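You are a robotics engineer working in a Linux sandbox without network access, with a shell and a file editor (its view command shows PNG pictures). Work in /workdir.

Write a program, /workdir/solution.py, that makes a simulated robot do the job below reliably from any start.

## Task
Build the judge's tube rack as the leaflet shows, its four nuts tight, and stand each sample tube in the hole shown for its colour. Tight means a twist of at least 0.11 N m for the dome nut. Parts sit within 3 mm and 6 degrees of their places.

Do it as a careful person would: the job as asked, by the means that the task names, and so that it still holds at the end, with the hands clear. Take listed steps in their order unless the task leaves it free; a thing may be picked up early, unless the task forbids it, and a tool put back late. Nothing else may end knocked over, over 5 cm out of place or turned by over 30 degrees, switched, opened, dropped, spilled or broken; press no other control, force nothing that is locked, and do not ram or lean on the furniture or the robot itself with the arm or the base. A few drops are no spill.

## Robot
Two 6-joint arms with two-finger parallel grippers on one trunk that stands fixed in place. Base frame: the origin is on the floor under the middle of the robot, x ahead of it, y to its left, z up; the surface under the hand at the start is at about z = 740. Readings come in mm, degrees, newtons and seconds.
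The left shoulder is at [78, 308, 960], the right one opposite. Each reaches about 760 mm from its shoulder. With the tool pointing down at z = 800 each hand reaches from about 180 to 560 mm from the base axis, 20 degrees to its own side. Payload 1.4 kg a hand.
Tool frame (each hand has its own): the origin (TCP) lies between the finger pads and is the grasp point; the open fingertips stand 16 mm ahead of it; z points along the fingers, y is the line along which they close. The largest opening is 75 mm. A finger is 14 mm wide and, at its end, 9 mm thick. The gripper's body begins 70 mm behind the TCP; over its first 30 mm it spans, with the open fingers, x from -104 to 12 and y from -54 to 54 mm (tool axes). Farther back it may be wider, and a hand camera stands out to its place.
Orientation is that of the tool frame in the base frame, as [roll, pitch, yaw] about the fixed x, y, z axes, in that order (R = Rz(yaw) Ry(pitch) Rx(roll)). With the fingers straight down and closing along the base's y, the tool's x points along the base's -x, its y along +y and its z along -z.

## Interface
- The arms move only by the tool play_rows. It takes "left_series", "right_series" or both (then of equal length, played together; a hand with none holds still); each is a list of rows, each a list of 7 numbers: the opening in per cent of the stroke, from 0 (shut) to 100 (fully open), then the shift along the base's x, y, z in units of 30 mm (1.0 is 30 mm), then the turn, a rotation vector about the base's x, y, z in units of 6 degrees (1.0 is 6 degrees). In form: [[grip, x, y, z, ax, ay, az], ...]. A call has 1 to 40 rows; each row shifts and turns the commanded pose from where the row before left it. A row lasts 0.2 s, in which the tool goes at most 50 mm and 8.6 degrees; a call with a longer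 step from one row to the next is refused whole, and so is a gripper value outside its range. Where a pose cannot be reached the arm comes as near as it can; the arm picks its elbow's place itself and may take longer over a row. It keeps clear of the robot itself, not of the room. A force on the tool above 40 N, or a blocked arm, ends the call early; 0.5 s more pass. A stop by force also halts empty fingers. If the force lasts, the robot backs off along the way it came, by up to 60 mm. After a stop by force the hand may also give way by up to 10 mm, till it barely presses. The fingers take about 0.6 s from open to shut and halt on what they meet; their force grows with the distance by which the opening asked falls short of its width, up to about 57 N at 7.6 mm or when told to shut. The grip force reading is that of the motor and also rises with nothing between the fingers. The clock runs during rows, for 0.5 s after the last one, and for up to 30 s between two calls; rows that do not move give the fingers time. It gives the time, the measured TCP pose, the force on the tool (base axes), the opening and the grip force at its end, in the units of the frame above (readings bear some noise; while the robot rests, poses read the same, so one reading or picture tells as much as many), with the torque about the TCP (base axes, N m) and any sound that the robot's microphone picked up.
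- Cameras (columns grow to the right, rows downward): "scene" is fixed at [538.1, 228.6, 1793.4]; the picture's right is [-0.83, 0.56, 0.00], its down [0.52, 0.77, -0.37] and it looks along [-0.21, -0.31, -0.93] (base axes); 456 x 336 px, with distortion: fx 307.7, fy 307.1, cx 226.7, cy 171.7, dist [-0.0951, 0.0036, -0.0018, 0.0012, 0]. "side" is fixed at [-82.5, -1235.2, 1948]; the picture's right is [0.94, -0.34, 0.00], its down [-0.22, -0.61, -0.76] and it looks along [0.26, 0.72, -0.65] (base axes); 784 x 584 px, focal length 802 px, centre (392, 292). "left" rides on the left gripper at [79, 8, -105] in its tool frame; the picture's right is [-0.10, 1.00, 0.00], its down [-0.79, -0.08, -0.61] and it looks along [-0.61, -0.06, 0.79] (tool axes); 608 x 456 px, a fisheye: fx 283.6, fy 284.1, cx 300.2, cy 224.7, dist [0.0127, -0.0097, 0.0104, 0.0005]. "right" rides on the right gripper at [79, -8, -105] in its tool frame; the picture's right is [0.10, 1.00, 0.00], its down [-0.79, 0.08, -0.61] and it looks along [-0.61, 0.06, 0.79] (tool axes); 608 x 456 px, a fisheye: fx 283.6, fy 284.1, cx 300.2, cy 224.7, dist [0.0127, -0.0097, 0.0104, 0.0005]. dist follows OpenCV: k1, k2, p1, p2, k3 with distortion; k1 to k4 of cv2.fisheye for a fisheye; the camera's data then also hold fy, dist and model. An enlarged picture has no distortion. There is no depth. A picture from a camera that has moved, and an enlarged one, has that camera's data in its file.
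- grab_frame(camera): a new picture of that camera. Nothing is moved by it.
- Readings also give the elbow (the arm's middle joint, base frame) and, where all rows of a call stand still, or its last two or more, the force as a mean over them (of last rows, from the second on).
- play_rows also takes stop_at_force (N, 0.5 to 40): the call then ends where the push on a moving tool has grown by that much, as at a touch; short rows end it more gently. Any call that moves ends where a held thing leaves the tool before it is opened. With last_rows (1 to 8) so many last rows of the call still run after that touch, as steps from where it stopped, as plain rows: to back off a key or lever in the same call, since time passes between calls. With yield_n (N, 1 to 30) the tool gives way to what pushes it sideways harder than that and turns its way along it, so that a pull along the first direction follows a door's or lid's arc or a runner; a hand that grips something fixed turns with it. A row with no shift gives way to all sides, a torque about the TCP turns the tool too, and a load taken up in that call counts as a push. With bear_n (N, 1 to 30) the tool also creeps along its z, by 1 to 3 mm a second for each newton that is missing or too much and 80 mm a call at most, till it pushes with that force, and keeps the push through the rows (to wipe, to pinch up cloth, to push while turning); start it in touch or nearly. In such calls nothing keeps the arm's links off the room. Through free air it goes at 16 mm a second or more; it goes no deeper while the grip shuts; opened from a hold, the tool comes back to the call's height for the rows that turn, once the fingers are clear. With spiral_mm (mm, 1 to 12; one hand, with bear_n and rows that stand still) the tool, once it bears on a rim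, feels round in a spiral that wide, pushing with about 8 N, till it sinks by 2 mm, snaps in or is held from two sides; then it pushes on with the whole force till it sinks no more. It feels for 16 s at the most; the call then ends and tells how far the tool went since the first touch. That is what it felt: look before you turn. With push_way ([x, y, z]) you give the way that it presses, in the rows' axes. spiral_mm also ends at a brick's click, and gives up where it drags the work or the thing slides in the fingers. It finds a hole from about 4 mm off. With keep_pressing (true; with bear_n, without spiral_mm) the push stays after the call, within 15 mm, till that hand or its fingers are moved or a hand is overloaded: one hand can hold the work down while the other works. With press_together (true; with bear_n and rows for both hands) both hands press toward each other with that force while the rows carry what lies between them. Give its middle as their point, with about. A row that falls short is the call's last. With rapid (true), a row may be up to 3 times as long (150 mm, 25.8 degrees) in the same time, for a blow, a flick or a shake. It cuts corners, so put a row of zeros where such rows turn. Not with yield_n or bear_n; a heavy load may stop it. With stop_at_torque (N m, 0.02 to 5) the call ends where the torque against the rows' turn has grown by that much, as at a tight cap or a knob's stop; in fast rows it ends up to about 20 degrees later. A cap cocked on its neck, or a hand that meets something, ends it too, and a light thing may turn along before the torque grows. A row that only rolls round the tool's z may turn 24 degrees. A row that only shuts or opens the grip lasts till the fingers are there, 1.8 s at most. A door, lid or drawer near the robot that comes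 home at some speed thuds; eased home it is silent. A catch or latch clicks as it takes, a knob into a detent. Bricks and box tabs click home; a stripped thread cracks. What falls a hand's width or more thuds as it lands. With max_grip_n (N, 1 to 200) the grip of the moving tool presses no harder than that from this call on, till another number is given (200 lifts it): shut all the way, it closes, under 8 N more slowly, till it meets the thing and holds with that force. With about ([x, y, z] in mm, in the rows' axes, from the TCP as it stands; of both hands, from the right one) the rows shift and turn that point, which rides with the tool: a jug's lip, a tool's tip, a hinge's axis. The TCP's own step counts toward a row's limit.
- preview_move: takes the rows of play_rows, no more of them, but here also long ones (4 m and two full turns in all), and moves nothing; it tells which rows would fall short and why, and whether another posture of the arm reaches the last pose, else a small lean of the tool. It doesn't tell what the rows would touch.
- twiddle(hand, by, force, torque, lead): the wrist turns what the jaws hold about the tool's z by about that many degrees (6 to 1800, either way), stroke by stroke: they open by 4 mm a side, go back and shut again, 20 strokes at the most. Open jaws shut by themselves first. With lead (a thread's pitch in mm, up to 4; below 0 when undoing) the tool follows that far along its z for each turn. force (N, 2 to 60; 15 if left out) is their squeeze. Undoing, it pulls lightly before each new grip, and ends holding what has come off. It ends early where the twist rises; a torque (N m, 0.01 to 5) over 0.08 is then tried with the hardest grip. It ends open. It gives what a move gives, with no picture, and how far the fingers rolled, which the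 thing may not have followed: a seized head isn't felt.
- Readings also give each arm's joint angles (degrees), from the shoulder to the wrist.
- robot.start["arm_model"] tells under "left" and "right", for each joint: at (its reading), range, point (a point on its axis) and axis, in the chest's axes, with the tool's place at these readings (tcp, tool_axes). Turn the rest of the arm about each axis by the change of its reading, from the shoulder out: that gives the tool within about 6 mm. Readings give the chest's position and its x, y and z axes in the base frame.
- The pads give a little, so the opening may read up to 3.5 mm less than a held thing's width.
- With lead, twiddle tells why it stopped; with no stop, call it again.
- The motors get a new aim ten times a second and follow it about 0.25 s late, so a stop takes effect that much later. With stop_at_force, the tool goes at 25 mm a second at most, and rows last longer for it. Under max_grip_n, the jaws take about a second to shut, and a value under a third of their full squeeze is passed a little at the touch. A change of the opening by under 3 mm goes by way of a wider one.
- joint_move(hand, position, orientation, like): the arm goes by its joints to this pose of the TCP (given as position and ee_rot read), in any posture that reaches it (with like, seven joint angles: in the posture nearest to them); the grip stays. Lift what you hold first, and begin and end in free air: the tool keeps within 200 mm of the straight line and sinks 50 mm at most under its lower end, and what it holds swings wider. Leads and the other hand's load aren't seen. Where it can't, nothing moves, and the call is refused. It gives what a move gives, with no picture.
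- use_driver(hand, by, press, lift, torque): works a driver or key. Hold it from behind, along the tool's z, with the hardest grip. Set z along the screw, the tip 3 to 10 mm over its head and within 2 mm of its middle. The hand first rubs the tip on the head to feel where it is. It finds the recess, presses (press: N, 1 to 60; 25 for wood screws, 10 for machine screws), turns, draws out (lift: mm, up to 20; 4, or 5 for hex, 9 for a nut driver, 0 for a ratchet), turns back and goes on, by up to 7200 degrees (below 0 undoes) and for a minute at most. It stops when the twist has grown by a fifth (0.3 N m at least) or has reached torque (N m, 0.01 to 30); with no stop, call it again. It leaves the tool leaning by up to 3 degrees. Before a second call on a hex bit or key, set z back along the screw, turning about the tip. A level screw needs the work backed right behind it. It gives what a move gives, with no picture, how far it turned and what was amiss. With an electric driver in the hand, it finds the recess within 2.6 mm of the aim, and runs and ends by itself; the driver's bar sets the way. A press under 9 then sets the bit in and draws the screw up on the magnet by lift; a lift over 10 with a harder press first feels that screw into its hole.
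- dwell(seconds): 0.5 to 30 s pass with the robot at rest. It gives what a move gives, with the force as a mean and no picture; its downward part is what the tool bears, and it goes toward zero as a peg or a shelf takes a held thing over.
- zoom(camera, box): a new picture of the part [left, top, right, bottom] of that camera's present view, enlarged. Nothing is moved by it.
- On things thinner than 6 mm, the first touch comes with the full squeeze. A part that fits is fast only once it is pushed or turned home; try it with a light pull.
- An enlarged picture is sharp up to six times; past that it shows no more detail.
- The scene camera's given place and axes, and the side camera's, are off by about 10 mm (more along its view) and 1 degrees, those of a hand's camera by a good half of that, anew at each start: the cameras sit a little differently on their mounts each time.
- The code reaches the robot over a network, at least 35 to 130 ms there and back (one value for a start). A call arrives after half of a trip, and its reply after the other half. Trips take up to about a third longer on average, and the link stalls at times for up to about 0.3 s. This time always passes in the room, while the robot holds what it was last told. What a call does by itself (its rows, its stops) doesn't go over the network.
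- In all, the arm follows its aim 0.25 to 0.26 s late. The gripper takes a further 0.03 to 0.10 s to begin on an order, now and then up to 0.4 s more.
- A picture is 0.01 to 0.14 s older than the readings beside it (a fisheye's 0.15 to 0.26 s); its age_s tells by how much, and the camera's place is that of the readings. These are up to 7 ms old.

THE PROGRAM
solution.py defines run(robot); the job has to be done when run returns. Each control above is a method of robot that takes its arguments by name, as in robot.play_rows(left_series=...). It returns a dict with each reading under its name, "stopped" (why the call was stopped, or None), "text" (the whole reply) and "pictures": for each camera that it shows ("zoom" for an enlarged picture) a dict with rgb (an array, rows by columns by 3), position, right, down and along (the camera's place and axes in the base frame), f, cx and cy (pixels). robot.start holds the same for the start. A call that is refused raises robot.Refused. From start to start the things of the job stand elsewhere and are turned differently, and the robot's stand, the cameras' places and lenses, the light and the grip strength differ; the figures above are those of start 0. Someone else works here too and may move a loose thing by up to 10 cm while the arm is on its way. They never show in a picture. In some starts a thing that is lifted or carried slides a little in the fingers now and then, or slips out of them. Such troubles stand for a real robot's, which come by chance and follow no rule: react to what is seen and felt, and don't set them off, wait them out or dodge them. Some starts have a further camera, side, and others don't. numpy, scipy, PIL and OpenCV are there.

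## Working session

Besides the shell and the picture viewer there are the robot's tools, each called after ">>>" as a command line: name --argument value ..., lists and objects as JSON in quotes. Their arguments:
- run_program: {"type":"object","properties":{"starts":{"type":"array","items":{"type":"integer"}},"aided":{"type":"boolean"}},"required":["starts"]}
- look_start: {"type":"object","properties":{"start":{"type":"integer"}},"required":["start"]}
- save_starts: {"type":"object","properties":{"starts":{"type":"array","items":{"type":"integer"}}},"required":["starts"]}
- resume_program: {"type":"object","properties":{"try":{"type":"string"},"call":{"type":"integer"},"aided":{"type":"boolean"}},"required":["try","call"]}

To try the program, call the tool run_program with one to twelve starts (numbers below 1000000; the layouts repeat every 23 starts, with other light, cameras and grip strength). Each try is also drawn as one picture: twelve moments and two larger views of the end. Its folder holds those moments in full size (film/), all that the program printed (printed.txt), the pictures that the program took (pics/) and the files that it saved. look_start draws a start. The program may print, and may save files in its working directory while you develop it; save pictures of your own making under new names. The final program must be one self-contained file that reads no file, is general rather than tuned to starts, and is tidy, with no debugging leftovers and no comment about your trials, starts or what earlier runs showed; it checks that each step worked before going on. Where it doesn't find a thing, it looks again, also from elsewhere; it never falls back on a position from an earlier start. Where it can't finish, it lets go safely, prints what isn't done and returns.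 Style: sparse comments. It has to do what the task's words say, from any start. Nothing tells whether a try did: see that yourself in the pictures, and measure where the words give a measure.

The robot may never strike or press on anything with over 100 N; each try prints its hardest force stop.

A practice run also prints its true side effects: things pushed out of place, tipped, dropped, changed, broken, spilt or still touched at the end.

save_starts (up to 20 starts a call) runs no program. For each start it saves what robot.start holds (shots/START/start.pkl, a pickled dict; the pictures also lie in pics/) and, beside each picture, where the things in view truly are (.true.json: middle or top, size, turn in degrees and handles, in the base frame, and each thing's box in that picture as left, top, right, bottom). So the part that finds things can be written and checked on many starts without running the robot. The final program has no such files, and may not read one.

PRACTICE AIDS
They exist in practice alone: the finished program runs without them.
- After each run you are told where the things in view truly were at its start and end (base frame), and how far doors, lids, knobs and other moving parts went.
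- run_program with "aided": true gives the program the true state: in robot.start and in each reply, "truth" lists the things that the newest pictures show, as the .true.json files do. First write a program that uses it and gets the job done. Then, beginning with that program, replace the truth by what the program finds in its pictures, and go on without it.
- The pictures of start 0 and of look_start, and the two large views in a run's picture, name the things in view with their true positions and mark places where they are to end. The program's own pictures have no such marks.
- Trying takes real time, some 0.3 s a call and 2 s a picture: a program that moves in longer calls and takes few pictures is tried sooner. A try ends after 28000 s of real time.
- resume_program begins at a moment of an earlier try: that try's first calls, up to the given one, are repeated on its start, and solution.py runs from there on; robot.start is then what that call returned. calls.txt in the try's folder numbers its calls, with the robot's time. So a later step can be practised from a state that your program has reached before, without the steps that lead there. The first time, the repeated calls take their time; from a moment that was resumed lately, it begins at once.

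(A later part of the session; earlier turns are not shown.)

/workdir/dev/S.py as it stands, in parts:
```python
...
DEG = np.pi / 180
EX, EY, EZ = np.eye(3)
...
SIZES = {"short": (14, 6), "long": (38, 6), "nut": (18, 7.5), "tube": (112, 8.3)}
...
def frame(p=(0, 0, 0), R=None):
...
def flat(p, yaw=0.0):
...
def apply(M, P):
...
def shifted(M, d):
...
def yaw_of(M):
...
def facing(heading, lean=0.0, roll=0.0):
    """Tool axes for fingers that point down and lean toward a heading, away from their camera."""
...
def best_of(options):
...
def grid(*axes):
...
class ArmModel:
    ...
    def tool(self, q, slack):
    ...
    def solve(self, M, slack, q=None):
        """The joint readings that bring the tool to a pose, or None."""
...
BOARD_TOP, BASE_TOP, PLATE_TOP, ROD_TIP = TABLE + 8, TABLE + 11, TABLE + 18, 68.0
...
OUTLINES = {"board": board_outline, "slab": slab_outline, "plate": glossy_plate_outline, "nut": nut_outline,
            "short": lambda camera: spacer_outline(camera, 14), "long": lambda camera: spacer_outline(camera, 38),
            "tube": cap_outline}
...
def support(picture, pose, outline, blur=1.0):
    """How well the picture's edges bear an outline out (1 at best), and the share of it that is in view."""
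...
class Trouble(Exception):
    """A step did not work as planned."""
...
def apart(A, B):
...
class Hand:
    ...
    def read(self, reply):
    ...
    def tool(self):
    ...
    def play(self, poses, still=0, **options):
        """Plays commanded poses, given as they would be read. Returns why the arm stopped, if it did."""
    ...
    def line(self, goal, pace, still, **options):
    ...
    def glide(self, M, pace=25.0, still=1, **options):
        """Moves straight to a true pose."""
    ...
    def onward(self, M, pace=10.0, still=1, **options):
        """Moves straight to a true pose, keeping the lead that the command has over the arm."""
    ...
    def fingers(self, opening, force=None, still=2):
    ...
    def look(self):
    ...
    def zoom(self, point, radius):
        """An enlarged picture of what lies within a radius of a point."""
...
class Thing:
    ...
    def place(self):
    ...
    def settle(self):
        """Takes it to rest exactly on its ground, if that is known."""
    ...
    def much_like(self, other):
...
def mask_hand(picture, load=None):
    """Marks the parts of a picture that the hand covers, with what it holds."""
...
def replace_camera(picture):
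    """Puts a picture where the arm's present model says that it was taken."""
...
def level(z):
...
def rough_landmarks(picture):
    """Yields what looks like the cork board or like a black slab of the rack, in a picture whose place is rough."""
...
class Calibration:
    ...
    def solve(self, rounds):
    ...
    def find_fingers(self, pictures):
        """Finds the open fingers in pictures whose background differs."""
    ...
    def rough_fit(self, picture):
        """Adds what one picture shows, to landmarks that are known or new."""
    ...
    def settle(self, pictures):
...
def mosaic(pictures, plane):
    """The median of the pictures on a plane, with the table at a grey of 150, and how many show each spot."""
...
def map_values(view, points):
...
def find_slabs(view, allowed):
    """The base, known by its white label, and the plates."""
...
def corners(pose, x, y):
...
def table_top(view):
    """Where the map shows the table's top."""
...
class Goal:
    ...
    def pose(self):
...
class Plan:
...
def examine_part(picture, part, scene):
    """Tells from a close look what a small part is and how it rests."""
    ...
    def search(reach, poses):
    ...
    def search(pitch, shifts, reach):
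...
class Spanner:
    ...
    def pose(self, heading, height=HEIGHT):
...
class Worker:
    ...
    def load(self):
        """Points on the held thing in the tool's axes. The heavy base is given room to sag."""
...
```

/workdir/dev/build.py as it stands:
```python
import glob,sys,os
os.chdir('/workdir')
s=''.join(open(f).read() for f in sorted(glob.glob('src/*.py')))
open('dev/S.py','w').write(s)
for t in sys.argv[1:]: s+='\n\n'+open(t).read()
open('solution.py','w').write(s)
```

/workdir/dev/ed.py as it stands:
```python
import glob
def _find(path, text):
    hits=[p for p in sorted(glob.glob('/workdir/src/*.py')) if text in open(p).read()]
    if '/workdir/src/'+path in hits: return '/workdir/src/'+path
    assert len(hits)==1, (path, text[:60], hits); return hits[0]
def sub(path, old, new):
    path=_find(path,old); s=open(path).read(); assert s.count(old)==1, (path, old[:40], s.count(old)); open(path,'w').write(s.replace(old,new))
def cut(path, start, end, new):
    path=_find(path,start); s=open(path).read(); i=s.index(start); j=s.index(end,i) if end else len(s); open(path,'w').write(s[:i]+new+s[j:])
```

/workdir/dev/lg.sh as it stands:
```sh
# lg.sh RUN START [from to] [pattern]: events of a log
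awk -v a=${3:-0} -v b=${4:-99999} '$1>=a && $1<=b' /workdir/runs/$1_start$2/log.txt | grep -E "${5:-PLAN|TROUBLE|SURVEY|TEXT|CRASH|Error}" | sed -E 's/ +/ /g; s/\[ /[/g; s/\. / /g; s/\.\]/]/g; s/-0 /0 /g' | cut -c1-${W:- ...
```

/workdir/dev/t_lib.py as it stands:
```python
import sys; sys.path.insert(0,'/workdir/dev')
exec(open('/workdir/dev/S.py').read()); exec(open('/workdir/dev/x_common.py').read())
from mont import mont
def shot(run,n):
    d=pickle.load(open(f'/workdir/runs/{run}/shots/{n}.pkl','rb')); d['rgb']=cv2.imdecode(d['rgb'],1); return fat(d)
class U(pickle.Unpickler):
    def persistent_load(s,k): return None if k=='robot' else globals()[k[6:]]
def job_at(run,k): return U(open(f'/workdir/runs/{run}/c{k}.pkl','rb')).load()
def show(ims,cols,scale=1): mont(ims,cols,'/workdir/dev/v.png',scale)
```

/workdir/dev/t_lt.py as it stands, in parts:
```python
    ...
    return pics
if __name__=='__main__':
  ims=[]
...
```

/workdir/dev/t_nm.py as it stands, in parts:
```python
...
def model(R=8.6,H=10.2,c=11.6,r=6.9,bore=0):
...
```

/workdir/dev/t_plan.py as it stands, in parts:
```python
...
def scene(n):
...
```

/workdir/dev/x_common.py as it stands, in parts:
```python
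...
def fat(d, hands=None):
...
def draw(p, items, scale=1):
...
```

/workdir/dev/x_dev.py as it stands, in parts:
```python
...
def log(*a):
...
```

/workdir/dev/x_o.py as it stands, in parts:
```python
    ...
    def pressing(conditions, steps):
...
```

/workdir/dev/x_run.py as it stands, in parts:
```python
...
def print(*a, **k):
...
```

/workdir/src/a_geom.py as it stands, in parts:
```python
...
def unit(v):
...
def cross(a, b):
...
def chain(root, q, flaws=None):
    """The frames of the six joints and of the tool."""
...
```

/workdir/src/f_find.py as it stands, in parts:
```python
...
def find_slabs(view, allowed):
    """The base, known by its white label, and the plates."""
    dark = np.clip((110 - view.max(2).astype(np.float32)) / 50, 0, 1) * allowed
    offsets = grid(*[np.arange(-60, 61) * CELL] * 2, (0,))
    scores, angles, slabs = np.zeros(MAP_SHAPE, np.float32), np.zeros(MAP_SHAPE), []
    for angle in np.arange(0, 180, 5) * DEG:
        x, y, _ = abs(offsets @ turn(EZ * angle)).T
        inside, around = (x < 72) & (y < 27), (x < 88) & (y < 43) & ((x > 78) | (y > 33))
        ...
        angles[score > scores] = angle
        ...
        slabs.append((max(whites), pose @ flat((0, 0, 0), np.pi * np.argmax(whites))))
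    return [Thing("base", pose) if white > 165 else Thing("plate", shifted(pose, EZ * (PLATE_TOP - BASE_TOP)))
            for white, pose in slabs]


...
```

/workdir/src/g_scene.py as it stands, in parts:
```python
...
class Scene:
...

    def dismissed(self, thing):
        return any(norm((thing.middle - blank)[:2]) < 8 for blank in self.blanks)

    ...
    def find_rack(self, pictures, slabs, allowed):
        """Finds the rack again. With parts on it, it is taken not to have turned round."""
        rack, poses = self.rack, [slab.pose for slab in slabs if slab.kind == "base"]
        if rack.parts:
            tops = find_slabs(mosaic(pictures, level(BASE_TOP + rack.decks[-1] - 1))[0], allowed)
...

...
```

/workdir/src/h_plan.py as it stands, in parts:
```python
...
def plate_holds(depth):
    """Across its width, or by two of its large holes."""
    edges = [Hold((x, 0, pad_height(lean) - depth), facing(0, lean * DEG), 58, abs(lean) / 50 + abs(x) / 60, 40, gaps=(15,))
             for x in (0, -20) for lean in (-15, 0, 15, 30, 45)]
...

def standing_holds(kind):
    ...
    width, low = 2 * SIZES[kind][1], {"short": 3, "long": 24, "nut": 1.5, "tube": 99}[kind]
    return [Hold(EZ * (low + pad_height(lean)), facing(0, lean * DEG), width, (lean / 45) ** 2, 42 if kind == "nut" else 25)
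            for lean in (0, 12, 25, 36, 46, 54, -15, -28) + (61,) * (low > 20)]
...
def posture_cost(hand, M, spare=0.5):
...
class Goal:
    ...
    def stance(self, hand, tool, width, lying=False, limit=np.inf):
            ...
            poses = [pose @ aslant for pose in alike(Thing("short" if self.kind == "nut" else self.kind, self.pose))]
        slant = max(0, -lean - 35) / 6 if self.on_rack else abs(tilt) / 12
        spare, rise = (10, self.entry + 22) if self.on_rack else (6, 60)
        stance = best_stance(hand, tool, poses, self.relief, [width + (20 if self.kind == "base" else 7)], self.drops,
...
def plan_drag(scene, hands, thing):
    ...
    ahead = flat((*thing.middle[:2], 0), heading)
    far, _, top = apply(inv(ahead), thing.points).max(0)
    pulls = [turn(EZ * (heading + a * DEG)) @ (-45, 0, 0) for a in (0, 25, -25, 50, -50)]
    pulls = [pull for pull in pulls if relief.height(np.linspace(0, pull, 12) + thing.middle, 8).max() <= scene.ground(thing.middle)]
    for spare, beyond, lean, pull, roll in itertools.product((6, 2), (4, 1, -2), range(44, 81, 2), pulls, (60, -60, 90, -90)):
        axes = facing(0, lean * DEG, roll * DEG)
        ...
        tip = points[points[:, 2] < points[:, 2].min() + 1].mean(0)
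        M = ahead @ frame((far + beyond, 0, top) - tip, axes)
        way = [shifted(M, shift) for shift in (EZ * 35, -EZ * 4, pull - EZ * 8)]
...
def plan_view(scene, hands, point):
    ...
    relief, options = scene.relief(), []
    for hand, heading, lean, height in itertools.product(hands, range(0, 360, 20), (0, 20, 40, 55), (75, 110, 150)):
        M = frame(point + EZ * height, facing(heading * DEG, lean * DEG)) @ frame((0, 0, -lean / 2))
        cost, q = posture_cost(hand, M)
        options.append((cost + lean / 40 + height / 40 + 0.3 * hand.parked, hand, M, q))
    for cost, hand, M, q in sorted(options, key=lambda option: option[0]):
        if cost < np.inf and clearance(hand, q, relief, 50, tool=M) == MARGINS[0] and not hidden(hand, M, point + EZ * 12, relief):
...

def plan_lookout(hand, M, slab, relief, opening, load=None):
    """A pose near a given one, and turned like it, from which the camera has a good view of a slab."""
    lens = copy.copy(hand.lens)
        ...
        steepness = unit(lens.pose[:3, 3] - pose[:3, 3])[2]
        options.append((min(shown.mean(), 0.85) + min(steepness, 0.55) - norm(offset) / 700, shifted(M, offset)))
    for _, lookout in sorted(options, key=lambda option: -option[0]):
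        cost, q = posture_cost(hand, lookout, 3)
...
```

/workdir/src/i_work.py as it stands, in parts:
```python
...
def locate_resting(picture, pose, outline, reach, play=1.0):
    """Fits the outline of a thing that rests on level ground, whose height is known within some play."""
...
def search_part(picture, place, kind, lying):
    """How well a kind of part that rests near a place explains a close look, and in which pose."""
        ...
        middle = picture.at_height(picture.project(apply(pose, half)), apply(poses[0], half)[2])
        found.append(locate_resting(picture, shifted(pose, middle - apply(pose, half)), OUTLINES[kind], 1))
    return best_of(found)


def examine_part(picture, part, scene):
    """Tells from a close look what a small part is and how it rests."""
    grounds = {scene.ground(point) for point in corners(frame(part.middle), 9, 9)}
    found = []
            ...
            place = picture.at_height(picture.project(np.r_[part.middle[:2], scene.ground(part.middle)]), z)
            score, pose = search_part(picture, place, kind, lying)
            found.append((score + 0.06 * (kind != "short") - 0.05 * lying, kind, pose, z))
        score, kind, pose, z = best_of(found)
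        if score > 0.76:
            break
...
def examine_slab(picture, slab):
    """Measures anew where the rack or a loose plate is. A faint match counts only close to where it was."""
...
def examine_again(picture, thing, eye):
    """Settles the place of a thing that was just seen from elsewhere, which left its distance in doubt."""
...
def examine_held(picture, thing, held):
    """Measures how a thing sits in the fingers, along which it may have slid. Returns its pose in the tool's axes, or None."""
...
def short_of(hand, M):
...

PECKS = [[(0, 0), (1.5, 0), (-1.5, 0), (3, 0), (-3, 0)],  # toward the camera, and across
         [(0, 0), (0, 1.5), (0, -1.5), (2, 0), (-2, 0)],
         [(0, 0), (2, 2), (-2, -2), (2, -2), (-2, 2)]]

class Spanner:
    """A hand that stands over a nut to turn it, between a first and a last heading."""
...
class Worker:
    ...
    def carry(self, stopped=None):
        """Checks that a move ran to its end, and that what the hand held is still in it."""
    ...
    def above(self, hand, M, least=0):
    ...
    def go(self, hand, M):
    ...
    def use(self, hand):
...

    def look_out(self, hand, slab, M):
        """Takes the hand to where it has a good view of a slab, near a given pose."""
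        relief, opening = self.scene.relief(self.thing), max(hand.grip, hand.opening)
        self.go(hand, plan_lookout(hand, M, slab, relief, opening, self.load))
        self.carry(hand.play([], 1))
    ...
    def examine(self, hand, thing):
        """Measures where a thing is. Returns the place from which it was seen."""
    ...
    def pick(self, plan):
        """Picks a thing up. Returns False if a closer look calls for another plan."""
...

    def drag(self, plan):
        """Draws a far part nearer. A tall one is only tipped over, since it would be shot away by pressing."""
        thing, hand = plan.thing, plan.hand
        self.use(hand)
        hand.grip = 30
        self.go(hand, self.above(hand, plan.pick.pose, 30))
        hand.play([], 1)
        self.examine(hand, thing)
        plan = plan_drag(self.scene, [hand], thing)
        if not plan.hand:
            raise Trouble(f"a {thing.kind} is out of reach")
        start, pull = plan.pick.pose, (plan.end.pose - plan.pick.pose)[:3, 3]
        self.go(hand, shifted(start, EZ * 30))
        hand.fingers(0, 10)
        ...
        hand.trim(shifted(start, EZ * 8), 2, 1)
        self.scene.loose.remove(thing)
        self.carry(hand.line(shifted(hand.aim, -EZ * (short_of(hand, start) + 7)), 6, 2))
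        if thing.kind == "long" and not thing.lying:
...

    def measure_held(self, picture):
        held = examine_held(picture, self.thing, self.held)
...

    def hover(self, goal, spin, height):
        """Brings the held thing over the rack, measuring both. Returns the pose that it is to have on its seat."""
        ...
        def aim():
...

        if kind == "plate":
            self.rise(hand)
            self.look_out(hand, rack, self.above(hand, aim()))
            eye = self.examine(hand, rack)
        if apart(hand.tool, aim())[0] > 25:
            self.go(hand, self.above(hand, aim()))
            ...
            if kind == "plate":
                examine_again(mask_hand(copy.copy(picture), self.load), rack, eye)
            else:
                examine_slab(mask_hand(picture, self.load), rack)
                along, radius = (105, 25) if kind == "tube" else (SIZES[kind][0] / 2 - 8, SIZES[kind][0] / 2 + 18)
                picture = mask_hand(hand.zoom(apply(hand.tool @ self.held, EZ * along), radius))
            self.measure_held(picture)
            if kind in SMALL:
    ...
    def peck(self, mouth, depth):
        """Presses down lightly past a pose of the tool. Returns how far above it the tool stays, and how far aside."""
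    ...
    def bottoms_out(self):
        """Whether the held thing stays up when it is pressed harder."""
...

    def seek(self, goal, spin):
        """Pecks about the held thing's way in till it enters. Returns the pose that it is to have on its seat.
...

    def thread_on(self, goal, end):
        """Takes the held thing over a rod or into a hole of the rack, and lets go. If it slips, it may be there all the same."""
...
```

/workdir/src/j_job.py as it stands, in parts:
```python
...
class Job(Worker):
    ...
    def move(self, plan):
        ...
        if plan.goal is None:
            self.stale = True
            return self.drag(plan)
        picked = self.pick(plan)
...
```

```bash
cd /workdir && python3 - <<'E'
import glob,re
for f in sorted(glob.glob('/workdir/runs/*/log.txt')):
    run=f.split('/')[-2]
    if int(run[:3])<35 or run=='041_start117': continue
    cur=None;out=[]
    for l in open(f):
        m=re.search(r'PLAN plate .* lean (\d+) .*cost (\S+) -> rack',l)
        if m: cur=[m.group(1),m.group(2)]; out.append(cur)
        elif 'PLAN' in l: cur=None
        m=re.search(r'PECK plate (\S+) aside (\S+)',l)
        if m and cur: cur.append(m.group(1)+'/'+m.group(2))
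    for c in out:
        if len(c)>2: print(c[0],c[1],run,' '.join(c[2:9]))
E

```

```text
35 4.3 037_start101 -7.0/3.0
52 4.5 037_start101 -1.4/8.1 -1.3/6.7 -7.5/1.8
30 1.2 037_start103 -7.2/1.0
45 1.9 037_start103 -9.3/0.6
45 2.4 037_start105 -6.1/1.3
15 1.3 037_start107 -6.5/0.4
45 4.2 037_start107 -8.4/0.8
30 1.2 037_start109 -7.8/1.2
30 1.3 037_start109 -7.7/0.1
30 1.1 037_start112 -4.7/0.7 -5.4/0.4 -5.2/1.3 -5.4/2.0 -5.2/2.5 -7.7/2.5
35 4.1 037_start112 -1.5/7.6 -7.9/1.1
30 1.2 037_start114 -4.2/13.4
30 1.7 037_start114 -1.0/1.1 -5.4/0.5 -1.2/1.4 -6.8/0.3
35 4.3 037_start114 -7.4/0.8
0 0.8 037_start92 -2.2/0.4 -2.4/0.6 -8.5/0.7
15 1.0 037_start92 -6.1/0.9
30 1.6 037_start94 -2.3/2.2 -1.1/0.3 -1.1/3.2 -1.1/3.4 -1.5/3.2 -0.3/1.5 -5.7/1.2
45 4.3 037_start94 -7.8/1.4
15 1.4 037_start97 -8.4/0.2
35 4.4 037_start97 -8.1/0.3
0 0.6 037_start99 -9.5/0.4
45 1.6 037_start99 -6.3/2.2
45 4.0 041_start119 -7.7/0.5
52 4.2 041_start119 -5.3/4.0 -0.9/5.5 -7.6/2.0
15 1.4 041_start120 0.5/1.0 1.4/1.1 0.2/0.6 1.5/1.9 1.2/1.0 -3.2/0.1 -2.7/0.7
30 1.1 041_start120 0.5/2.4 -5.0/2.5 1.2/3.9 1.4/1.3 1.0/2.1 -7.1/0.3
35 4.4 041_start120 -6.6/1.3
30 1.3 041_start125 -6.0/0.9
45 6.0 041_start125 -9.4/0.2
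45 3.2 041_start127 -8.9/0.4
52 5.1 041_start127 2.3/8.9 -0.3/6.7 -0.5/5.7 0.0/6.1 -0.5/6.4 -0.7/6.7 -0.6/6.5
45 2.4 041_start128 -8.6/0.9
30 2.3 041_start131 -7.7/1.2
15 1.2 041_start132 -9.9/1.1
45 1.3 041_start132 -9.1/0.6
30 1.5 041_start134 -2.0/2.0 -0.8/3.9 -7.6/1.5
30 1.1 041_start136 -9.2/0.5
45 1.9 041_start136 -7.0/2.0
30 1.0 041_start137 -10.4/0.6
35 7.1 041_start137 -8.0/0.5
```

```bash
cd /workdir && cat > /tmp/p1.py <<'E'
from ed import *
sub('i_work.py','''            score, pose = search_part(picture, place, kind, lying)
            found.append((score + 0.06 * (kind != "short") - 0.05 * lying, kind, pose, z))
''','''            score, pose = search_part(picture, place, kind, lying)
            under = max(map(scene.ground, corners(frame(apply(pose, EZ * SIZES[kind][0] / 2)), 3, 3)))
            found.append((score + 0.06 * (kind != "short") - 0.05 * lying - 0.15 * (z != under), kind, pose, z))
''')
sub('i_work.py','''        found.append(locate_resting(picture, shifted(pose, middle - apply(pose, half)), OUTLINES[kind], 1))
    return best_of(found)
''','''        found.append(locate_resting(picture, shifted(pose, middle - apply(pose, half)), OUTLINES[kind], 1))
    if lying and kind == "nut":
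        hexagon = best_of(found)[1] @ frame(EZ * 5)
        found += [locate_resting(picture, flat(hexagon[:3, 3], a * DEG) @ frame(-5 * hexagon[:3, 2], hexagon[:3, :3]), nut_outline, 2)
                  for a in range(160, 201, 10)]
    return best_of(found)
''')
sub('h_plan.py','''    for hand, heading, lean, height in itertools.product(hands, range(0, 360, 20), (0, 20, 40, 55), (75, 110, 150)):
        M = frame(point + EZ * height, facing(heading * DEG, lean * DEG)) @ frame((0, 0, -lean / 2))
        cost, q = posture_cost(hand, M)
        options.append((cost + lean / 40 + height / 40 + 0.3 * hand.parked, hand, M, q))
''','''    for hand, heading, lean, height, back in itertools.product(hands, range(0, 360, 20), (0, 20, 40, 55), (75, 110, 150), (0, 60, 120)):
        M = flat(point, heading * DEG) @ frame((-back, 0, height), facing(0, lean * DEG)) @ frame((0, 0, -lean / 2))
        x, _, z = apply(inv(M), point) - hand.model.mount[:3, 3]
        if -x < 0.5 * z:
            cost, q = posture_cost(hand, M)
            options.append((cost + (lean + height + back) / 40 + 0.3 * hand.parked, hand, M, q))
''')
sub('h_plan.py','58, abs(lean) / 50 + abs(x) / 60, 40','58, (45 - lean) / 30 + abs(x) / 60, 40')
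sub('h_plan.py','(lean / 45) ** 2, 42 if kind == "nut" else 25)','(lean / 45) ** 2, 42 if kind in ("long", "nut") else 25)')
sub('h_plan.py','''        slant = max(0, -lean - 35) / 6 if self.on_rack else abs(tilt) / 12
''','''        slant = max(0, -lean - 35) / 6 + 4 * (self.kind == "plate" and tool[2, 2] > -0.66) if self.on_rack else abs(tilt) / 12
''')
sub('h_plan.py','''    far, _, top = apply(inv(ahead), thing.points).max(0)
''','''    far, _, top = apply(inv(ahead), thing.points).max(0)
    contacts = np.arange(far + 4, 0, -3)
''')
sub('h_plan.py','for spare, beyond, lean, pull, roll in itertools.product((6, 2), (4, 1, -2), range','for spare, contact, lean, pull, roll in itertools.product((6, 2), contacts, range')
sub('h_plan.py','frame((far + beyond, 0, top) - tip, axes)','frame((contact, 0, top) - tip, axes)')
cut('i_work.py','    def drag(self, plan):','        self.go(hand, shifted(start, EZ * 30))','''    def drag(self, plan):
        """Draws a far part nearer. A tall one is only tipped over, since it would be shot away by pressing."""
        thing, hand, before = plan.thing, plan.hand, copy.copy(plan.thing)
        self.use(hand)
        hand.grip = 30
        self.go(hand, self.above(hand, plan.pick.pose, 30))
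        hand.play([], 1)
        self.examine(hand, thing)
        if not thing.much_like(before):
            return
        start, pull = shifted(plan.pick.pose, thing.middle - before.middle), (plan.end.pose - plan.pick.pose)[:3, 3]
''')
sub('i_work.py','''        self.scene.loose.remove(thing)
        self.carry(hand.line(shifted(hand.aim, -EZ''','''        self.scene.follow(thing, np.outer((0.8, 0.45, 0.1), pull))
        self.carry(hand.line(shifted(hand.aim, -EZ''')
sub('g_scene.py','''    def dismissed(self, thing):''','''    def follow(self, thing, shifts):
        """Replaces a thing that is being pushed by leads to where it may get."""
        self.loose.remove(thing)
        for shift in shifts[::-1]:
            self.leads.insert(0, copy.copy(thing))
            self.leads[0].pose = shifted(thing.pose, shift)

    def dismissed(self, thing):''')
sub('j_job.py','''            self.stale = True
            return self.drag(plan)''','''            return self.drag(plan)''')
E
PYTHONPATH=dev python3 /tmp/p1.py; W=190 bash dev/lg.sh 041 120 1740 1850 "PLAN|examine_part|search_part" | cut -c1-170 | head -40; sed -n 1,12p dev/t_dr.py
```

```text
 1751 PLAN nut lying [403 210 748] left lean 35 cost 7.4 -> [355 45 740] drop 2
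 1770 fit126 examine_part.search_part pic134 0.80 [-2 1 1.1 0 0 -3.5] 64 61 54 31 44 37 74 80 51
 1795 fit128 examine_part.search_part pic136 0.71 [-0.2 0 0.4 0 0 0.9] 42 43 48 50 42 52 54 52 40 43 41 71 56 44
 1795 PLAN nut lying [367 47 748] left lean 35 cost 5.5 -> [355 45 740] drop 2
 1806 fit129 examine_part.search_part pic137 0.92 [-4.6 -0.5 1.4 0 0 0.2] 56 55 52 56 58 33 92 83 79
 1806 PLAN nut lying [355 44 748] left lean 70 cost 5.8 -> [355 45 740] drop 2
 1816 fit130 examine_part.search_part pic138 0.69 [-0.3 0.2 0.4 0 0 0.9] 66 64 47 36 38 35 69 47 46 46 40 49 43 45
 1816 PLAN nut lying [367 47 748] left lean 35 cost 5.5 -> [355 45 740] drop 2
 1825 fit131 examine_part.search_part pic139 0.93 [-4.9 -0.7 1.3 0 0 0.2] 50 43 42 58 61 58 93 83 77
 1825 PLAN nut lying [355 44 748] left lean 70 cost 5.8 -> [355 45 740] drop 2
 1835 fit132 examine_part.search_part pic140 0.68 [0 0.3 0.5 0 0 0.9] 67 45 53 43 44 36 68 46 54 50 41 48 45 42
 1835 PLAN nut lying [367 47 748] left lean 35 cost 5.5 -> [355 45 740] drop 2
from t_lib import *
for run,k in (('037_start96',10),('037_start105',14),('037_start105',15),('037_start97',27),('037_start97',26)):
    job=job_at(run,k); sc=job.scene
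    for t in sc.loose+[sc.rack]: t.settle()
    t0=time.time(); p=plan_part(sc,job.hands,job.wanted_pairs())
    print(run,k,'%.1fs'%(time.time()-t0),[(t.kind,t.lying,t.place.round()) for t in dict(job.wanted_pairs())])
    if not p.hand: print('  none'); continue
    M=p.pick.pose@(p.hold.tool if p.hold else np.eye(4))
    print('  ',p.hand.name,p.thing.kind,'cost %.1f'%p.cost,'drag' if p.goal is None else ('rack' if p.goal.on_rack else 'table'),'lean %.0f'%np.degrees(np.arccos(-M[2,2])),'tip',(apply(M,EZ*16)-p.thing.middle).round(1),(posture_cost(p.hand,M)[1]/DEG).round(),'end',p.end.pose[:3,3].round(),p.end.pose[:3,2].round(2),p.end.drop, p.hold and p.hold.rough)
```

```bash
cd /workdir && python3 dev/build.py && cat > dev/t_ln.py <<'E'
from t_lib import *
import re
run='041_start120'
log=open(f'/workdir/runs/{run}/log.txt').read().split('\n')
k=None;ims=[]
for l in log:
    m=re.search(r'STEP (\d+)',l)
    if m:k=int(m.group(1))
    m=re.search(r'search_part pic(13[4-9]|140)',l)
    if m:
        job=job_at(run,k+1); sc=job.scene
        t=[t for t in sc.loose if t.lying][0]
        p=shot(run,int(m.group(1))); t0=time.time()
        b=t.pose.copy()
        try: examine_part(p,t,sc)
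        except Lost: print('lost')
        print(m.group(1),t.kind,t.place.round(),t.pose[:3,2].round(2),'%.2f'%support(p,t.pose,t.outline,1.5)[0],'was',b[:3,3].round(),b[:3,2].round(2),'%.1fs'%(time.time()-t0))
        ims.append(draw(p,[(t.pose,t.outline)]))
show(ims,4,0.7)
E
cd dev && python3 t_ln.py; python3 t_dr.py
```

```text
lost
134 nut [367.  47. 748.] [-0.99 -0.17 -0.  ] 0.00 was [367.  47. 748.] [-0.99 -0.17 -0.  ] 5.1s
136 nut [357.  45. 748.] [ 0.99  0.17 -0.  ] 0.73 was [367.  47. 748.] [-0.99 -0.17 -0.  ] 5.1s
137 nut [355.  44. 748.] [ 0.99  0.16 -0.  ] 0.38 was [355.  44. 748.] [ 0.99  0.16 -0.  ] 5.4s
138 nut [357.  45. 748.] [ 0.99  0.17 -0.  ] 0.69 was [367.  47. 748.] [-0.99 -0.17 -0.  ] 4.8s
139 nut [355.  44. 748.] [ 0.99  0.16 -0.  ] 0.40 was [355.  44. 748.] [ 0.99  0.16 -0.  ] 5.2s
140 nut [357.  45. 748.] [ 0.99  0.16 -0.  ] 0.69 was [367.  47. 748.] [-0.99 -0.17 -0.  ] 5.8s
037_start96 10 5.3s [('short', np.False_, array([772., 108., 740.]))]
   left short cost 0.0 drag lean 62 tip [ 8.2 -4.7 11.8] [-10.  90.  32.  -2.   6. -85.] end [732. 136. 766.] [ 0.85 -0.23 -0.47] 0 None
037_start105 14 2.3s [('long', np.False_, array([749.,  40., 740.]))]
   left long cost 0.0 drag lean 64 tip [14.9 -3.  24. ] [-25.  87.  34.  -8.  -3.  91.] end [708.  58. 790.] [ 0.84 -0.32 -0.44] 0 None
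037_start105 15 3.8s [('long', np.False_, array([755.,  37., 740.]))]
   left long cost 0.0 drag lean 66 tip [10.8 -8.1 24. ] [-17.  89.  32.  -9.   4. -86.] end [710.  50. 790.] [ 0.85 -0.32 -0.41] 0 None
037_start97 27 1.5s [('nut', np.True_, array([349.,  24., 748.]))]
   left nut cost 6.0 table lean 20 tip [-3.3 -3.3 -4.2] [-28.  50.  91.  43.  20. -73.] end [355.  30. 742.] [ 0.2  -0.24  0.95] 2 False
037_start97 26 1.8s [('nut', np.True_, array([360.,  21., 748.]))]
   left nut cost 5.3 table lean 55 tip [ 3.5 -6.2 -1. ] [-35.  34. 145. -54.  21.  14.] end [355.  30. 742.] [-0.24 -0.09  0.97] 0 False
```

```bash
cd /workdir && cat > /tmp/p2.py <<'E'
from ed import *
cut('i_work.py','PECKS = [[','class Spanner','''PECKS = [(0, 0), (1.5, 0), (-1.5, 0), (3, 0), (-3, 0),  # toward the camera, and across
         (0, 0), (0, 1.5), (0, -1.5), (2, 0), (-2, 0),
         (0, 0), (2, 2), (-2, -2), (2, -2), (-2, 2)]


''')
cut('i_work.py','    def seek(self, goal, spin):','    def thread_on(','''    def is_on(self, seated, mouth):
        """Whether a long spacer or a plate goes on down the rods when pushed farther, rather than swivel in the fingers."""
        hand = self.hand
        self.carry(hand.onward(shifted(mouth, -13 * EZ), 5, 3))
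        held = examine_held(self.picture_of_held(), self.thing, self.held)
        if held is None:
            return short_of(hand, mouth) < -9
        tilt, off = norm(held[:3, 2] - self.held[:3, 2]) / DEG, norm((hand.tool @ held - seated)[:2, 3])
        return short_of(hand, mouth) < -7.5 and (tilt < 3.5 if self.thing.kind == "plate" else tilt < 9 and off < 6)

    def seek(self, goal, spin):
        """Pecks about the held thing's way in till it enters. Returns the pose that it is to have on its seat.

        A nut enters only a little, so the height of the rod's tip is first felt with its rim.
        """
        hand, kind, pecks, lookouts = self.hand, goal.kind, itertools.cycle(PECKS), []
        nut, swivels = kind == "nut", kind in ("long", "plate")
        for side in (1, -1, 1) + (-1, 1) * swivels:
            if kind == "plate":
                self.look_at_rack(goal.pose @ spin @ inv(self.held), goal.entry + 14, lookouts)
            centre, heights = self.hover(goal, spin, goal.entry + 14, lookouts), []
            across = unit(hand.tool[:3, 1] * (1, 1, 0)) * {"tube": 3, "plate": 1.5}.get(kind, 1)
            for x, y in itertools.chain([(0, 4.5 * side)] * nut, itertools.islice(pecks, 5), [(0, 0)] * nut):
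                pose = shifted(centre, x * cross(EZ, across) + y * across)
                mouth = shifted(pose @ inv(self.held), EZ * goal.entry)
                height, aside = self.peck(mouth, 7 if nut else 9)
                heights.append(height)
                if kind == "tube" and height < -5.5:
                    return centre
                entered = aside < 4.5 and (1.7 < max(heights) - height < 4.8 and self.bottoms_out() if nut else height < -5.5)
                if entered and (not swivels or self.is_on(centre, mouth)):
                    return pose
                self.carry(hand.glide(shifted(mouth, EZ * max(4, height + 3)), 10))
                if swivels and (entered or aside > 3.5):
                    break
        raise Trouble(f"the {kind} does not go in")

    def lower(self, seated):
        """Lowers the held thing till the tool has a pose, and shifts it a little where it sticks."""
        hand = self.hand
        for aside in (0, 1.5, -1.5):
            stopped = hand.onward(shifted(seated, (aside, aside, 0)), 10, 2)
            self.carry()
            if not stopped and short_of(hand, seated) < 6:
                return
            hand.glide(shifted(seated, EZ * (short_of(hand, seated) + 4)), 10)
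        if self.thing.kind == "plate":
            raise Trouble("the plate sticks on the rods")

''')
sub('i_work.py','''            if kind == "plate":
                self.look_at_rack(goal.pose @ spin @ inv(self.held), goal.entry + 14, lookouts)
''','')
sub('i_work.py','    def hover(self, goal, spin, height):','    def hover(self, goal, spin, height, lookouts):')
sub('i_work.py','''            self.look_out(hand, rack, self.above(hand, aim()))
            eye = self.examine(hand, rack)
''','''            self.look_out(hand, rack, self.above(hand, aim()), lookouts)
            lookouts.append(self.examine(hand, rack))
''')
sub('i_work.py','''                examine_again(mask_hand(copy.copy(picture), self.load), rack, eye)
            else:
                examine_slab(mask_hand(picture, self.load), rack)
                along, radius = (105, 25) if kind == "tube" else (SIZES[kind][0] / 2 - 8, SIZES[kind][0] / 2 + 18)
                picture = mask_hand(hand.zoom(apply(hand.tool @ self.held, EZ * along), radius))
''','''                examine_again(mask_hand(copy.copy(picture), self.load), rack, lookouts[-1])
            else:
                examine_slab(mask_hand(picture, self.load), rack)
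                picture = self.picture_of_held()
''')
sub('i_work.py','''    def measure_held(self, picture):''','''    def picture_of_held(self):
        hand, kind = self.hand, self.thing.kind
        if kind == "plate":
            return mask_hand(hand.look())
        along, radius = (105, 25) if kind == "tube" else (SIZES[kind][0] / 2 - 8, SIZES[kind][0] / 2 + 18)
        return mask_hand(hand.zoom(apply(hand.tool @ self.held, EZ * along), radius))

    def measure_held(self, picture):''')
sub('i_work.py','''    def look_out(self, hand, slab, M):
        """Takes the hand to where it has a good view of a slab, near a given pose."""''','''    def look_out(self, hand, slab, M, used=()):
        """Takes the hand to where it has a good view of a slab, near a given pose."""''')
sub('i_work.py','plan_lookout(hand, M, slab, relief, opening, self.load))','plan_lookout(hand, M, slab, relief, opening, self.load, used))')
sub('h_plan.py','''def plan_lookout(hand, M, slab, relief, opening, load=None):
    """A pose near a given one, and turned like it, from which the camera has a good view of a slab."""''','''def plan_lookout(hand, M, slab, relief, opening, load, used):
    """A pose near a given one, and turned like it, from which the camera has a good view of a slab, and not a used one."""''')
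sub('h_plan.py','''        options.append((min(shown.mean(), 0.85) + min(steepness, 0.55) - norm(offset) / 700, shifted(M, offset)))
''','''        stale = any(norm(lens.pose[:3, 3] + offset - place) < 50 for place in used)
        options.append((min(shown.mean(), 0.85) + min(steepness, 0.55) - norm(offset) / 700 - 0.15 * stale, shifted(M, offset)))
''')
E
PYTHONPATH=dev python3 /tmp/p2.py && python3 dev/build.py && ls runs/041_start117/shots | wc -l; W=200 bash dev/lg.sh 041 117 0 300 "SURVEY|TROUBLE|STEP"; grep -n "def grid" -A4 src/a_geom.py; ls dev/t_*.py
```

```text
274
 0 STEP 1 calls 0 parts None wall 0
 94 SURVEY [0] None None | 
 94 TROUBLE Lost the base or the leaflet is not to be seen @ work>advance>look_over
 94 STEP 2 calls 60 parts None wall 205
 192 SURVEY [28] None None | 
 192 TROUBLE Lost the base or the leaflet is not to be seen @ work>advance>look_over
 192 STEP 3 calls 120 parts None wall 418
 286 SURVEY [56] (True, array([686., -216., 751]), 99) ['blue', 'blue', 'green', 'green', 'yellow', 'red'] p100(559,-15) p100(648,-34) t87(452,-112) t87(380,-186) t87(392,-142) t86(440,-156) t85(404,-
 286 STEP 4 calls 176 parts 0 wall 616
94:def grid(*axes):
95-    return np.stack(np.meshgrid(*axes, indexing="ij"), -1).reshape(-1, len(axes))
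96-
97-
98-# ---------------------------------------------------------------- kinematics
dev/t_board.py
dev/t_boot.py
dev/t_cal.py
dev/t_cal2.py
dev/t_cm.py
dev/t_dr.py
dev/t_fits.py
dev/t_geo.py
dev/t_gs.py
dev/t_h.py
dev/t_h2.py
dev/t_lay.py
dev/t_leaf.py
dev/t_lib.py
dev/t_ln.py
dev/t_low.py
dev/t_lt.py
dev/t_lv.py
dev/t_ly.py
dev/t_ly2.py
dev/t_mem.py
dev/t_mos.py
dev/t_nm.py
dev/t_nut.py
dev/t_parts.py
dev/t_pl.py
dev/t_pl2.py
dev/t_plan.py
dev/t_reach.py
dev/t_rod.py
dev/t_roll.py
dev/t_scene.py
dev/t_scene2.py
dev/t_seat.py
dev/t_small.py
dev/t_st.py
dev/t_stat.py
dev/t_sv.py
dev/t_tmp.py
dev/t_tmp2.py
dev/t_tt.py
dev/t_tt2.py
dev/t_tube.py
dev/t_v.py
dev/t_views.py
dev/t_views2.py
dev/t_w.py
dev/t_z.py
```

```bash
cd /workdir && cat dev/t_sv.py; cat dev/t_tmp2.py | head -40
```

```text
from t_lib import *
import glob,re
run=sys.argv[1]; first=int(sys.argv[2]); k=int(sys.argv[3])
job=job_at(run,k); sc=job.scene
pics=[]
for n in range(first,first+28):
    try: p=shot(run,n)
    except Exception as e: print(n,e); break
    if p.lens is None: break
    pics.append(p)
print(len(pics))
pics=[mask_hand(p) for p in pics]
view,count=mosaic(pics,level(750)); allowed=table_top(view)&(count>1)
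print([(s.kind,s.place.round()) for s in find_slabs(view,allowed)])
v=view.copy(); v[~allowed]//=2
cv2.imwrite('/workdir/dev/v.png',v[::-1,::-1,::-1])
import sys; sys.argv.append('x')
exec(open('t_tmp.py').read())
ims=[]
for s,n,lean,hole in ((53,132,45,0),(59,87,45,0),(50,52,45,1),(50,77,52,1),(47,73,35,1),(58,87,35,1),(51,70,35,1),(46,131,0,0)):
    p=mask_hand(shot(f'032_start{s}',n)); res=[]
    hs=[h for h in plate_holds(7 if s!=46 else 3.8) if abs(np.degrees(np.arccos(-h.tool[2,2]))-lean)<1 and h.tool[0,2]+abs(h.tool[1,2])>=0 and (abs(h.width-14)<1 if hole else h.width==58)]
    for k,h in enumerate(hs):
        pose=p.tool@inv(h.tool); deeper=unit(pose[:3,3]-p.pose[:3,3]); flatd=pose[:3,0]
        for d in ((0,-3,3) if hole else range(-36,37,4)):
            sc,f=locate(p,[shifted(pose,(deeper if hole else flatd)*d)],mh0,2,(3,3,1.5,2,2,1.5))
            res.append((sc,k,d,f,unstep(inv(pose)@f)/(1,1,1,DEG,DEG,DEG)))
    res.sort(key=lambda r:-r[0])
    print(s,n,lean,hole,' | '.join('%.2f h%d %s'%(r[0],r[1],r[4].round(1)) for r in res[:3]).replace('  ',' '))
    ims.append(draw(p,[(res[0][3],mh0)]))
show(ims,4,.62)
```

```bash
cd /workdir/dev && cat > t_rep.py <<'E'
from t_lib import *
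def replay(run,first=0,k=1):
    job=job_at(run,k); pics=[]
    for n in range(first,first+28):
        d=pickle.load(open(f'/workdir/runs/{run}/shots/{n}.pkl','rb')); d['rgb']=cv2.imdecode(d['rgb'],1)
        p=fat(d,job.hands); pics.append(p)
    return job,pics
if __name__=='__main__':
    job,pics=replay(sys.argv[1])
    cal=job.calibration
    for hand in cal.hands: cal.find_fingers([p for p in pics if p.hand is hand])
    cal.solve(3)
    for p in pics: replace_camera(p); mask_hand(p)
    _s=support
    def support(*a):
        r=_s(*a); print('    support',np.round(r,2),a[1][:3,3].round(),'tilt %.0f'%np.degrees(np.arccos(a[1][2,2]))); return r
    for p in sorted(pics,key=lambda p:p.pose[2,2]):
        print(pics.index(p),[(t.kind,t.place.round()) for t in rough_landmarks(p)]); cal.rough_fit(p)
    print([(m.kind,m.place.round()) for m in cal.marks])
    cal.settle(pics)
    view,count=mosaic(pics,level(750)); allowed=table_top(view)&(count>1)
    print([(s.kind,s.place.round()) for s in find_slabs(view,allowed)])
    cv2.imwrite('/workdir/dev/v.png',view[::-1,::-1,::-1])
E
python3 t_rep.py 041_start117 | cut -c1-170
```

```text
8 [('slab', array([576.,  -9., 756.]))]
17 []
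0 [('slab', array([205.,  88., 756.]))]
11 []
16 []
9 [('board', array([512., 289., 748.]))]
12 [('board', array([505., 295., 748.]))]
18 []
1 [('slab', array([568., -17., 756.])), ('slab', array([ 395., -154.,  756.]))]
24 []
5 [('slab', array([661., -37., 756.])), ('slab', array([571., -35., 756.]))]
2 [('slab', array([ 397., -149.,  756.]))]
23 [('board', array([566., 330., 748.])), ('slab', array([ 708., -200.,  756.])), ('slab', array([703., -11., 756.]))]
26 []
22 [('board', array([566., 334., 748.])), ('slab', array([ 703., -203.,  756.])), ('slab', array([693., -15., 756.]))]
4 [('slab', array([ 698., -210.,  756.])), ('slab', array([659., -34., 756.]))]
27 [('slab', array([ 431., -113.,  756.]))]
20 []
3 [('slab', array([ 696., -218.,  756.])), ('slab', array([656., -34., 756.]))]
14 [('slab', array([ 708., -233.,  756.]))]
7 [('slab', array([ 704., -207.,  756.])), ('slab', array([662., -39., 756.])), ('slab', array([577., -19., 756.]))]
19 [('slab', array([587., -23., 756.]))]
10 [('board', array([510., 291., 748.]))]
13 [('board', array([485., 300., 748.]))]
21 []
25 []
6 []
15 []
[('slab', array([561., -21., 756.])), ('board', array([503., 270., 748.])), ('slab', array([ 396., -155.,  756.])), ('slab', array([649., -41., 756.])), ('slab', array([ 
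[('plate', array([ 680., -217.,  758.])), ('plate', array([560., -19., 758.])), ('plate', array([650., -40., 758.]))]
```

View /workdir/dev/v.png

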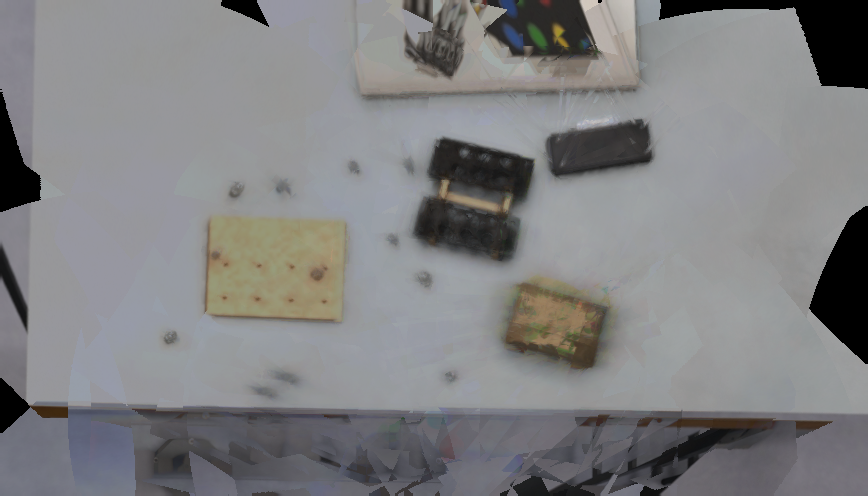

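```bash
cd /workdir/dev && cat > t_rep2.py <<'E'
from t_lib import *
for run,first in (('041_start117',0),('041_start117',28),('041_start117',56),('037_start94',0),('041_start120',0),('041_start131',0),('041_start123',0),('041_start127',0)):
    job=job_at(run,4); pics=[]
    if not job.scene.rack: job=job_at(run,5)
    for n in range(first,first+28):
        d=pickle.load(open(f'/workdir/runs/{run}/shots/{n}.pkl','rb')); d['rgb']=cv2.imdecode(d['rgb'],1)
        pics.append(mask_hand(fat(d,job.hands)))
    view,count=mosaic(pics,level(750)); allowed=table_top(view)&(count>1)
    print(run,first)
    for s in find_slabs(view,allowed):
        print('  ',s.kind,s.place[:2].round(),round(yaw_of(s.pose)/DEG),*[' '.join('%3d'%np.median(map_values(view,apply(s.pose,grid(np.arange(-26,27,2),(y*k,),(0,)))).min(1)) for y in range(-29,-48,-2))+' |' for k in (1,-1)])
E
python3 t_rep2.py
```

```text
041_start117 0
   base [ 683. -214.] 100  63  86 130 171 184 187 186 183 173 162 |  44  73  97 112 125 134 139 142 145 147 |
   plate [560. -15.] 75  47  70  70  82  94 110 114 115 113 109 |  62  70  77  86  93 104 115 123 131 137 |
   plate [651. -36.] 75  39  47  73 118 148 156 158 159 160 160 |  57  63  67  73  74  79  86  92 103 109 |
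041_start117 28
   plate [ 681. -214.] 100  56  65  92 132 159 172 179 177 175 164 |  57  80  98 119 130 136 141 146 149 150 |
   plate [560. -15.] -105  67  74  81  88  99 111 120 127 134 139 |  48  55  66  80  89 108 113 115 111 106 |
   plate [653. -36.] 75  41  58  95 131 151 157 157 157 159 159 |  51  63  68  73  76  79  84  90  94 101 |
041_start117 56
   base [ 681. -216.] 100  58  70 100 144 174 189 191 192 188 179 |  42  69 103 121 135 141 146 147 150 151 |
   plate [560. -13.] 75  49  70  80  90 102 112 117 118 117 110 |  65  74  80  88  98 110 116 126 132 137 |
   plate [650. -37.] 75  34  45  90 134 151 155 158 159 160 161 |  56  67  70  73  79  86  89  95 104 113 |
037_start94 0
   plate [ 683. -216.] 100  54  64  88 141 161 167 169 170 170 168 |  45  71  96 127 130 132 138 141 143 147 |
   plate [563. -15.] 75  26  38  49  89 113 118 119 116 112 103 |  51  61  69  78  84  95 109 120 132 139 |
   plate [654. -36.] 75  38  58  90 134 155 161 163 165 166 166 |  44  59  68  71  73  76  79  87  91 103 |
041_start120 0
   base [ 396. -127.] -5 133 181 182 182 179 180 171 144 128 121 |  72  87 115 117 125 132 137 140 145 149 |
   plate [ 572. -199.] 70  36  45  53  82 104 112 110  99  87  84 |  55  65  73  74  76  83  88  95 104 112 |
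   plate [ 660. -232.] 70  55 101 145 157 158 158 159 161 160 160 |  32  43  57  65  68  70  73  80  83  84 |
041_start131 0
   base [ 663. -160.] 105  61  73 108 154 172 178 180 179 180 169 |  58  82 103 118 128 135 141 145 147 149 |
   plate [587.  87.] 80  41  47  56  90 100 105 113 114 106  93 |  57  66  72  79  88  96 108 117 125 131 |
   plate [680.  75.] 85  57  83 126 147 154 156 158 159 160 159 |  52  60  65  69  70  73  75  80  87  94 |
041_start123 0
   base [339.  51.] -50 111 164 171 173 170 169 171 155 122 126 |  86 117 128 135 138 139 140 142 143 144 |
   plate [479.  63.] -100  58  70  79  87  99 110 121 128 134 138 |  47  61  59  61  93 107 110 112 110 103 |
   plate [570.  50.] 80  40  48  86 137 147 150 152 152 153 152 |  50  62  70  75  79  84  88  89  99 108 |
041_start127 0
   base [ 492. -103.] -75 166 171 172 171 174 171 148 125 127 134 |  76  93 133 146 148 150 152 152 152 152 |
   plate [ 659. -126.] 75  25  38  59  83 113 112 100  81  76  76 |  52  65  70  73  75  81  87  92 102 112 |
   plate [ 749. -147.] 75  44  68  99 126 143 151 154 152 150 151 |  36  51  63  67  70  71  74  76  76  75 |
```

```bash
cd /workdir && cat > /tmp/p3.py <<'E'
from ed import *
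sub('f_find.py','''    """The base, known by its white label, and the plates."""''','''    """The base and the plates. The base has a white label, and stands apart from a pair of plates."""''')
sub('f_find.py','''    return [Thing("base", pose) if white > 165 else Thing("plate", shifted(pose, EZ * (PLATE_TOP - BASE_TOP)))
            for white, pose in slabs]
''','''    paired = [any(80 < apart(pose, other)[0] < 100 for _, other in slabs) for _, pose in slabs]
    whites = [white + 20 * (any(paired) - in_pair) for (white, _), in_pair in zip(slabs, paired)]
    return [Thing("base", pose) if white == max(whites) > 165 else Thing("plate", shifted(pose, EZ * (PLATE_TOP - BASE_TOP)))
            for white, (_, pose) in zip(whites, slabs)]
''')
sub('g_scene.py','''        rack, poses = self.rack, [slab.pose for slab in slabs if slab.kind == "base"]
''','''        rack, plates = self.rack, [thing for thing in self.loose if thing.kind == "plate"]
        poses = [flat((*slab.place[:2], BASE_TOP), yaw_of(slab.pose)) for slab in slabs
                 if slab.kind == "base" or all(norm(slab.place - plate.place) > 30 for plate in plates)]
''')
E
PYTHONPATH=dev python3 /tmp/p3.py && python3 dev/build.py && cd dev && python3 t_rep.py 041_start117 | tail -1; cd ..; W=200 bash dev/lg.sh 041 131 0 420 "SURVEY|TROUBLE|PLAN"; W=200 bash dev/lg.sh 041 127 0 9999 "SURVEY|TROUBLE" | head -20
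```

```text
[('base', array([ 680., -217.,  751.])), ('plate', array([560., -19., 758.])), ('plate', array([650., -40., 758.]))]
 93 SURVEY [0] (True, array([668., -161., 751]), 107) ['blue', 'blue', 'green', 'green', 'yellow', 'red'] p100(587,87) p100(677,76) t86(460,-162) t83(453,-206) t82(444,-250) t81(411,-153) t79(396,-243
 163 PLAN base [668 -161 751] right lean 45 cost 13.6 -> [406 -400 751] drop 0
 201 TROUBLE Lost a base slipped out of the fingers @ work>advance>move>set_down>go>carry
 299 SURVEY [31] (np.False_, array([663., -164., 751]), 107) ['blue', 'blue', 'green', 'green', 'yellow', 'red'] p100(589,-311) p100(584,87) t86(460,-162) t85(395,-242) t85(402,-197) t84(446,-251) t81
 299 TROUBLE Lost the base or the leaflet is not to be seen @ work>advance>look_over
 410 SURVEY [59] (np.True_, array([584., -316., 751]), 102) ['blue', 'blue', 'green', 'green', 'yellow', 'red'] p100(584,91) p100(676,78) t85(395,-243) t84(460,-162) t83(402,-198) t81(446,-251) t80(45
 95 SURVEY [0] (True, array([495., -105., 751]), -74) ['blue', 'blue', 'green', 'green', 'yellow', 'red'] p100(745,-146) p100(657,-125) t85(476,-324) t74(426,-318) t73(472,-369) t70(466,-415) t68(416,
 441 SURVEY [45] (np.True_, array([443., -156., 751]), -81) ['blue', 'blue', 'green', 'green', 'yellow', 'red'] p100(656,-125) p100(744,-145) t84(424,-320) t83(476,-325) t78(471,-369) t77(421,-364) t7
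 728 SURVEY [91] (np.True_, array([442., -156., 751]), -81) ['blue', 'blue', 'green', 'green', 'yellow', 'red'] p100(656,-122) t86(475,-324) t84(471,-369) t82(424,-320) t79(420,-364) t73(466,-416) t69
 850 TROUBLE Lost no short is to be had @ work>advance>add>search_for
 946 SURVEY [126] (np.True_, array([444., -158., 751]), -81) ['blue', 'blue', 'green', 'green', 'yellow', 'red'] p100(656,-125) p100(744,-145) t87(475,-324) t79(471,-369) t78(425,-320) t76(466,-414) t
 1144 SURVEY [158] (np.True_, array([443., -158., 751]), -81) ['blue', 'blue', 'green', 'green', 'yellow', 'red'] p100(654,-122) p100(743,-145) t86(476,-325) t83(424,-320) t82(420,-365) t78(471,-370) 
 2550 TROUBLE Lost no nut is to be had @ work>advance>add>search_for
 2643 SURVEY [273] (np.True_, array([444., -157., 751]), -83) ['blue', 'blue', 'green', 'green', 'yellow', 'red'] t85(475,-326) t83(471,-370) t82(426,-318) t82(420,-364) t74(466,-415) t73(416,-410) | 
 2719 TROUBLE Lost no nut is to be had @ work>advance>add>search_for
 2821 SURVEY [303] (np.True_, array([444., -158., 751]), -83) ['blue', 'blue', 'green', 'green', 'yellow', 'red'] t84(476,-325) t81(471,-370) t78(426,-320) t78(416,-410) t78(420,-364) t73(466,-416) | 
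 2899 TROUBLE Lost no nut is to be had @ work>advance>add>search_for
 2998 SURVEY [334] (np.True_, array([444., -158., 751]), -83) ['blue', 'blue', 'green', 'green', 'yellow', 'red'] t87(475,-324) t84(471,-370) t81(425,-319) t79(421,-364) t76(466,-414) t76(416,-410) | 
```

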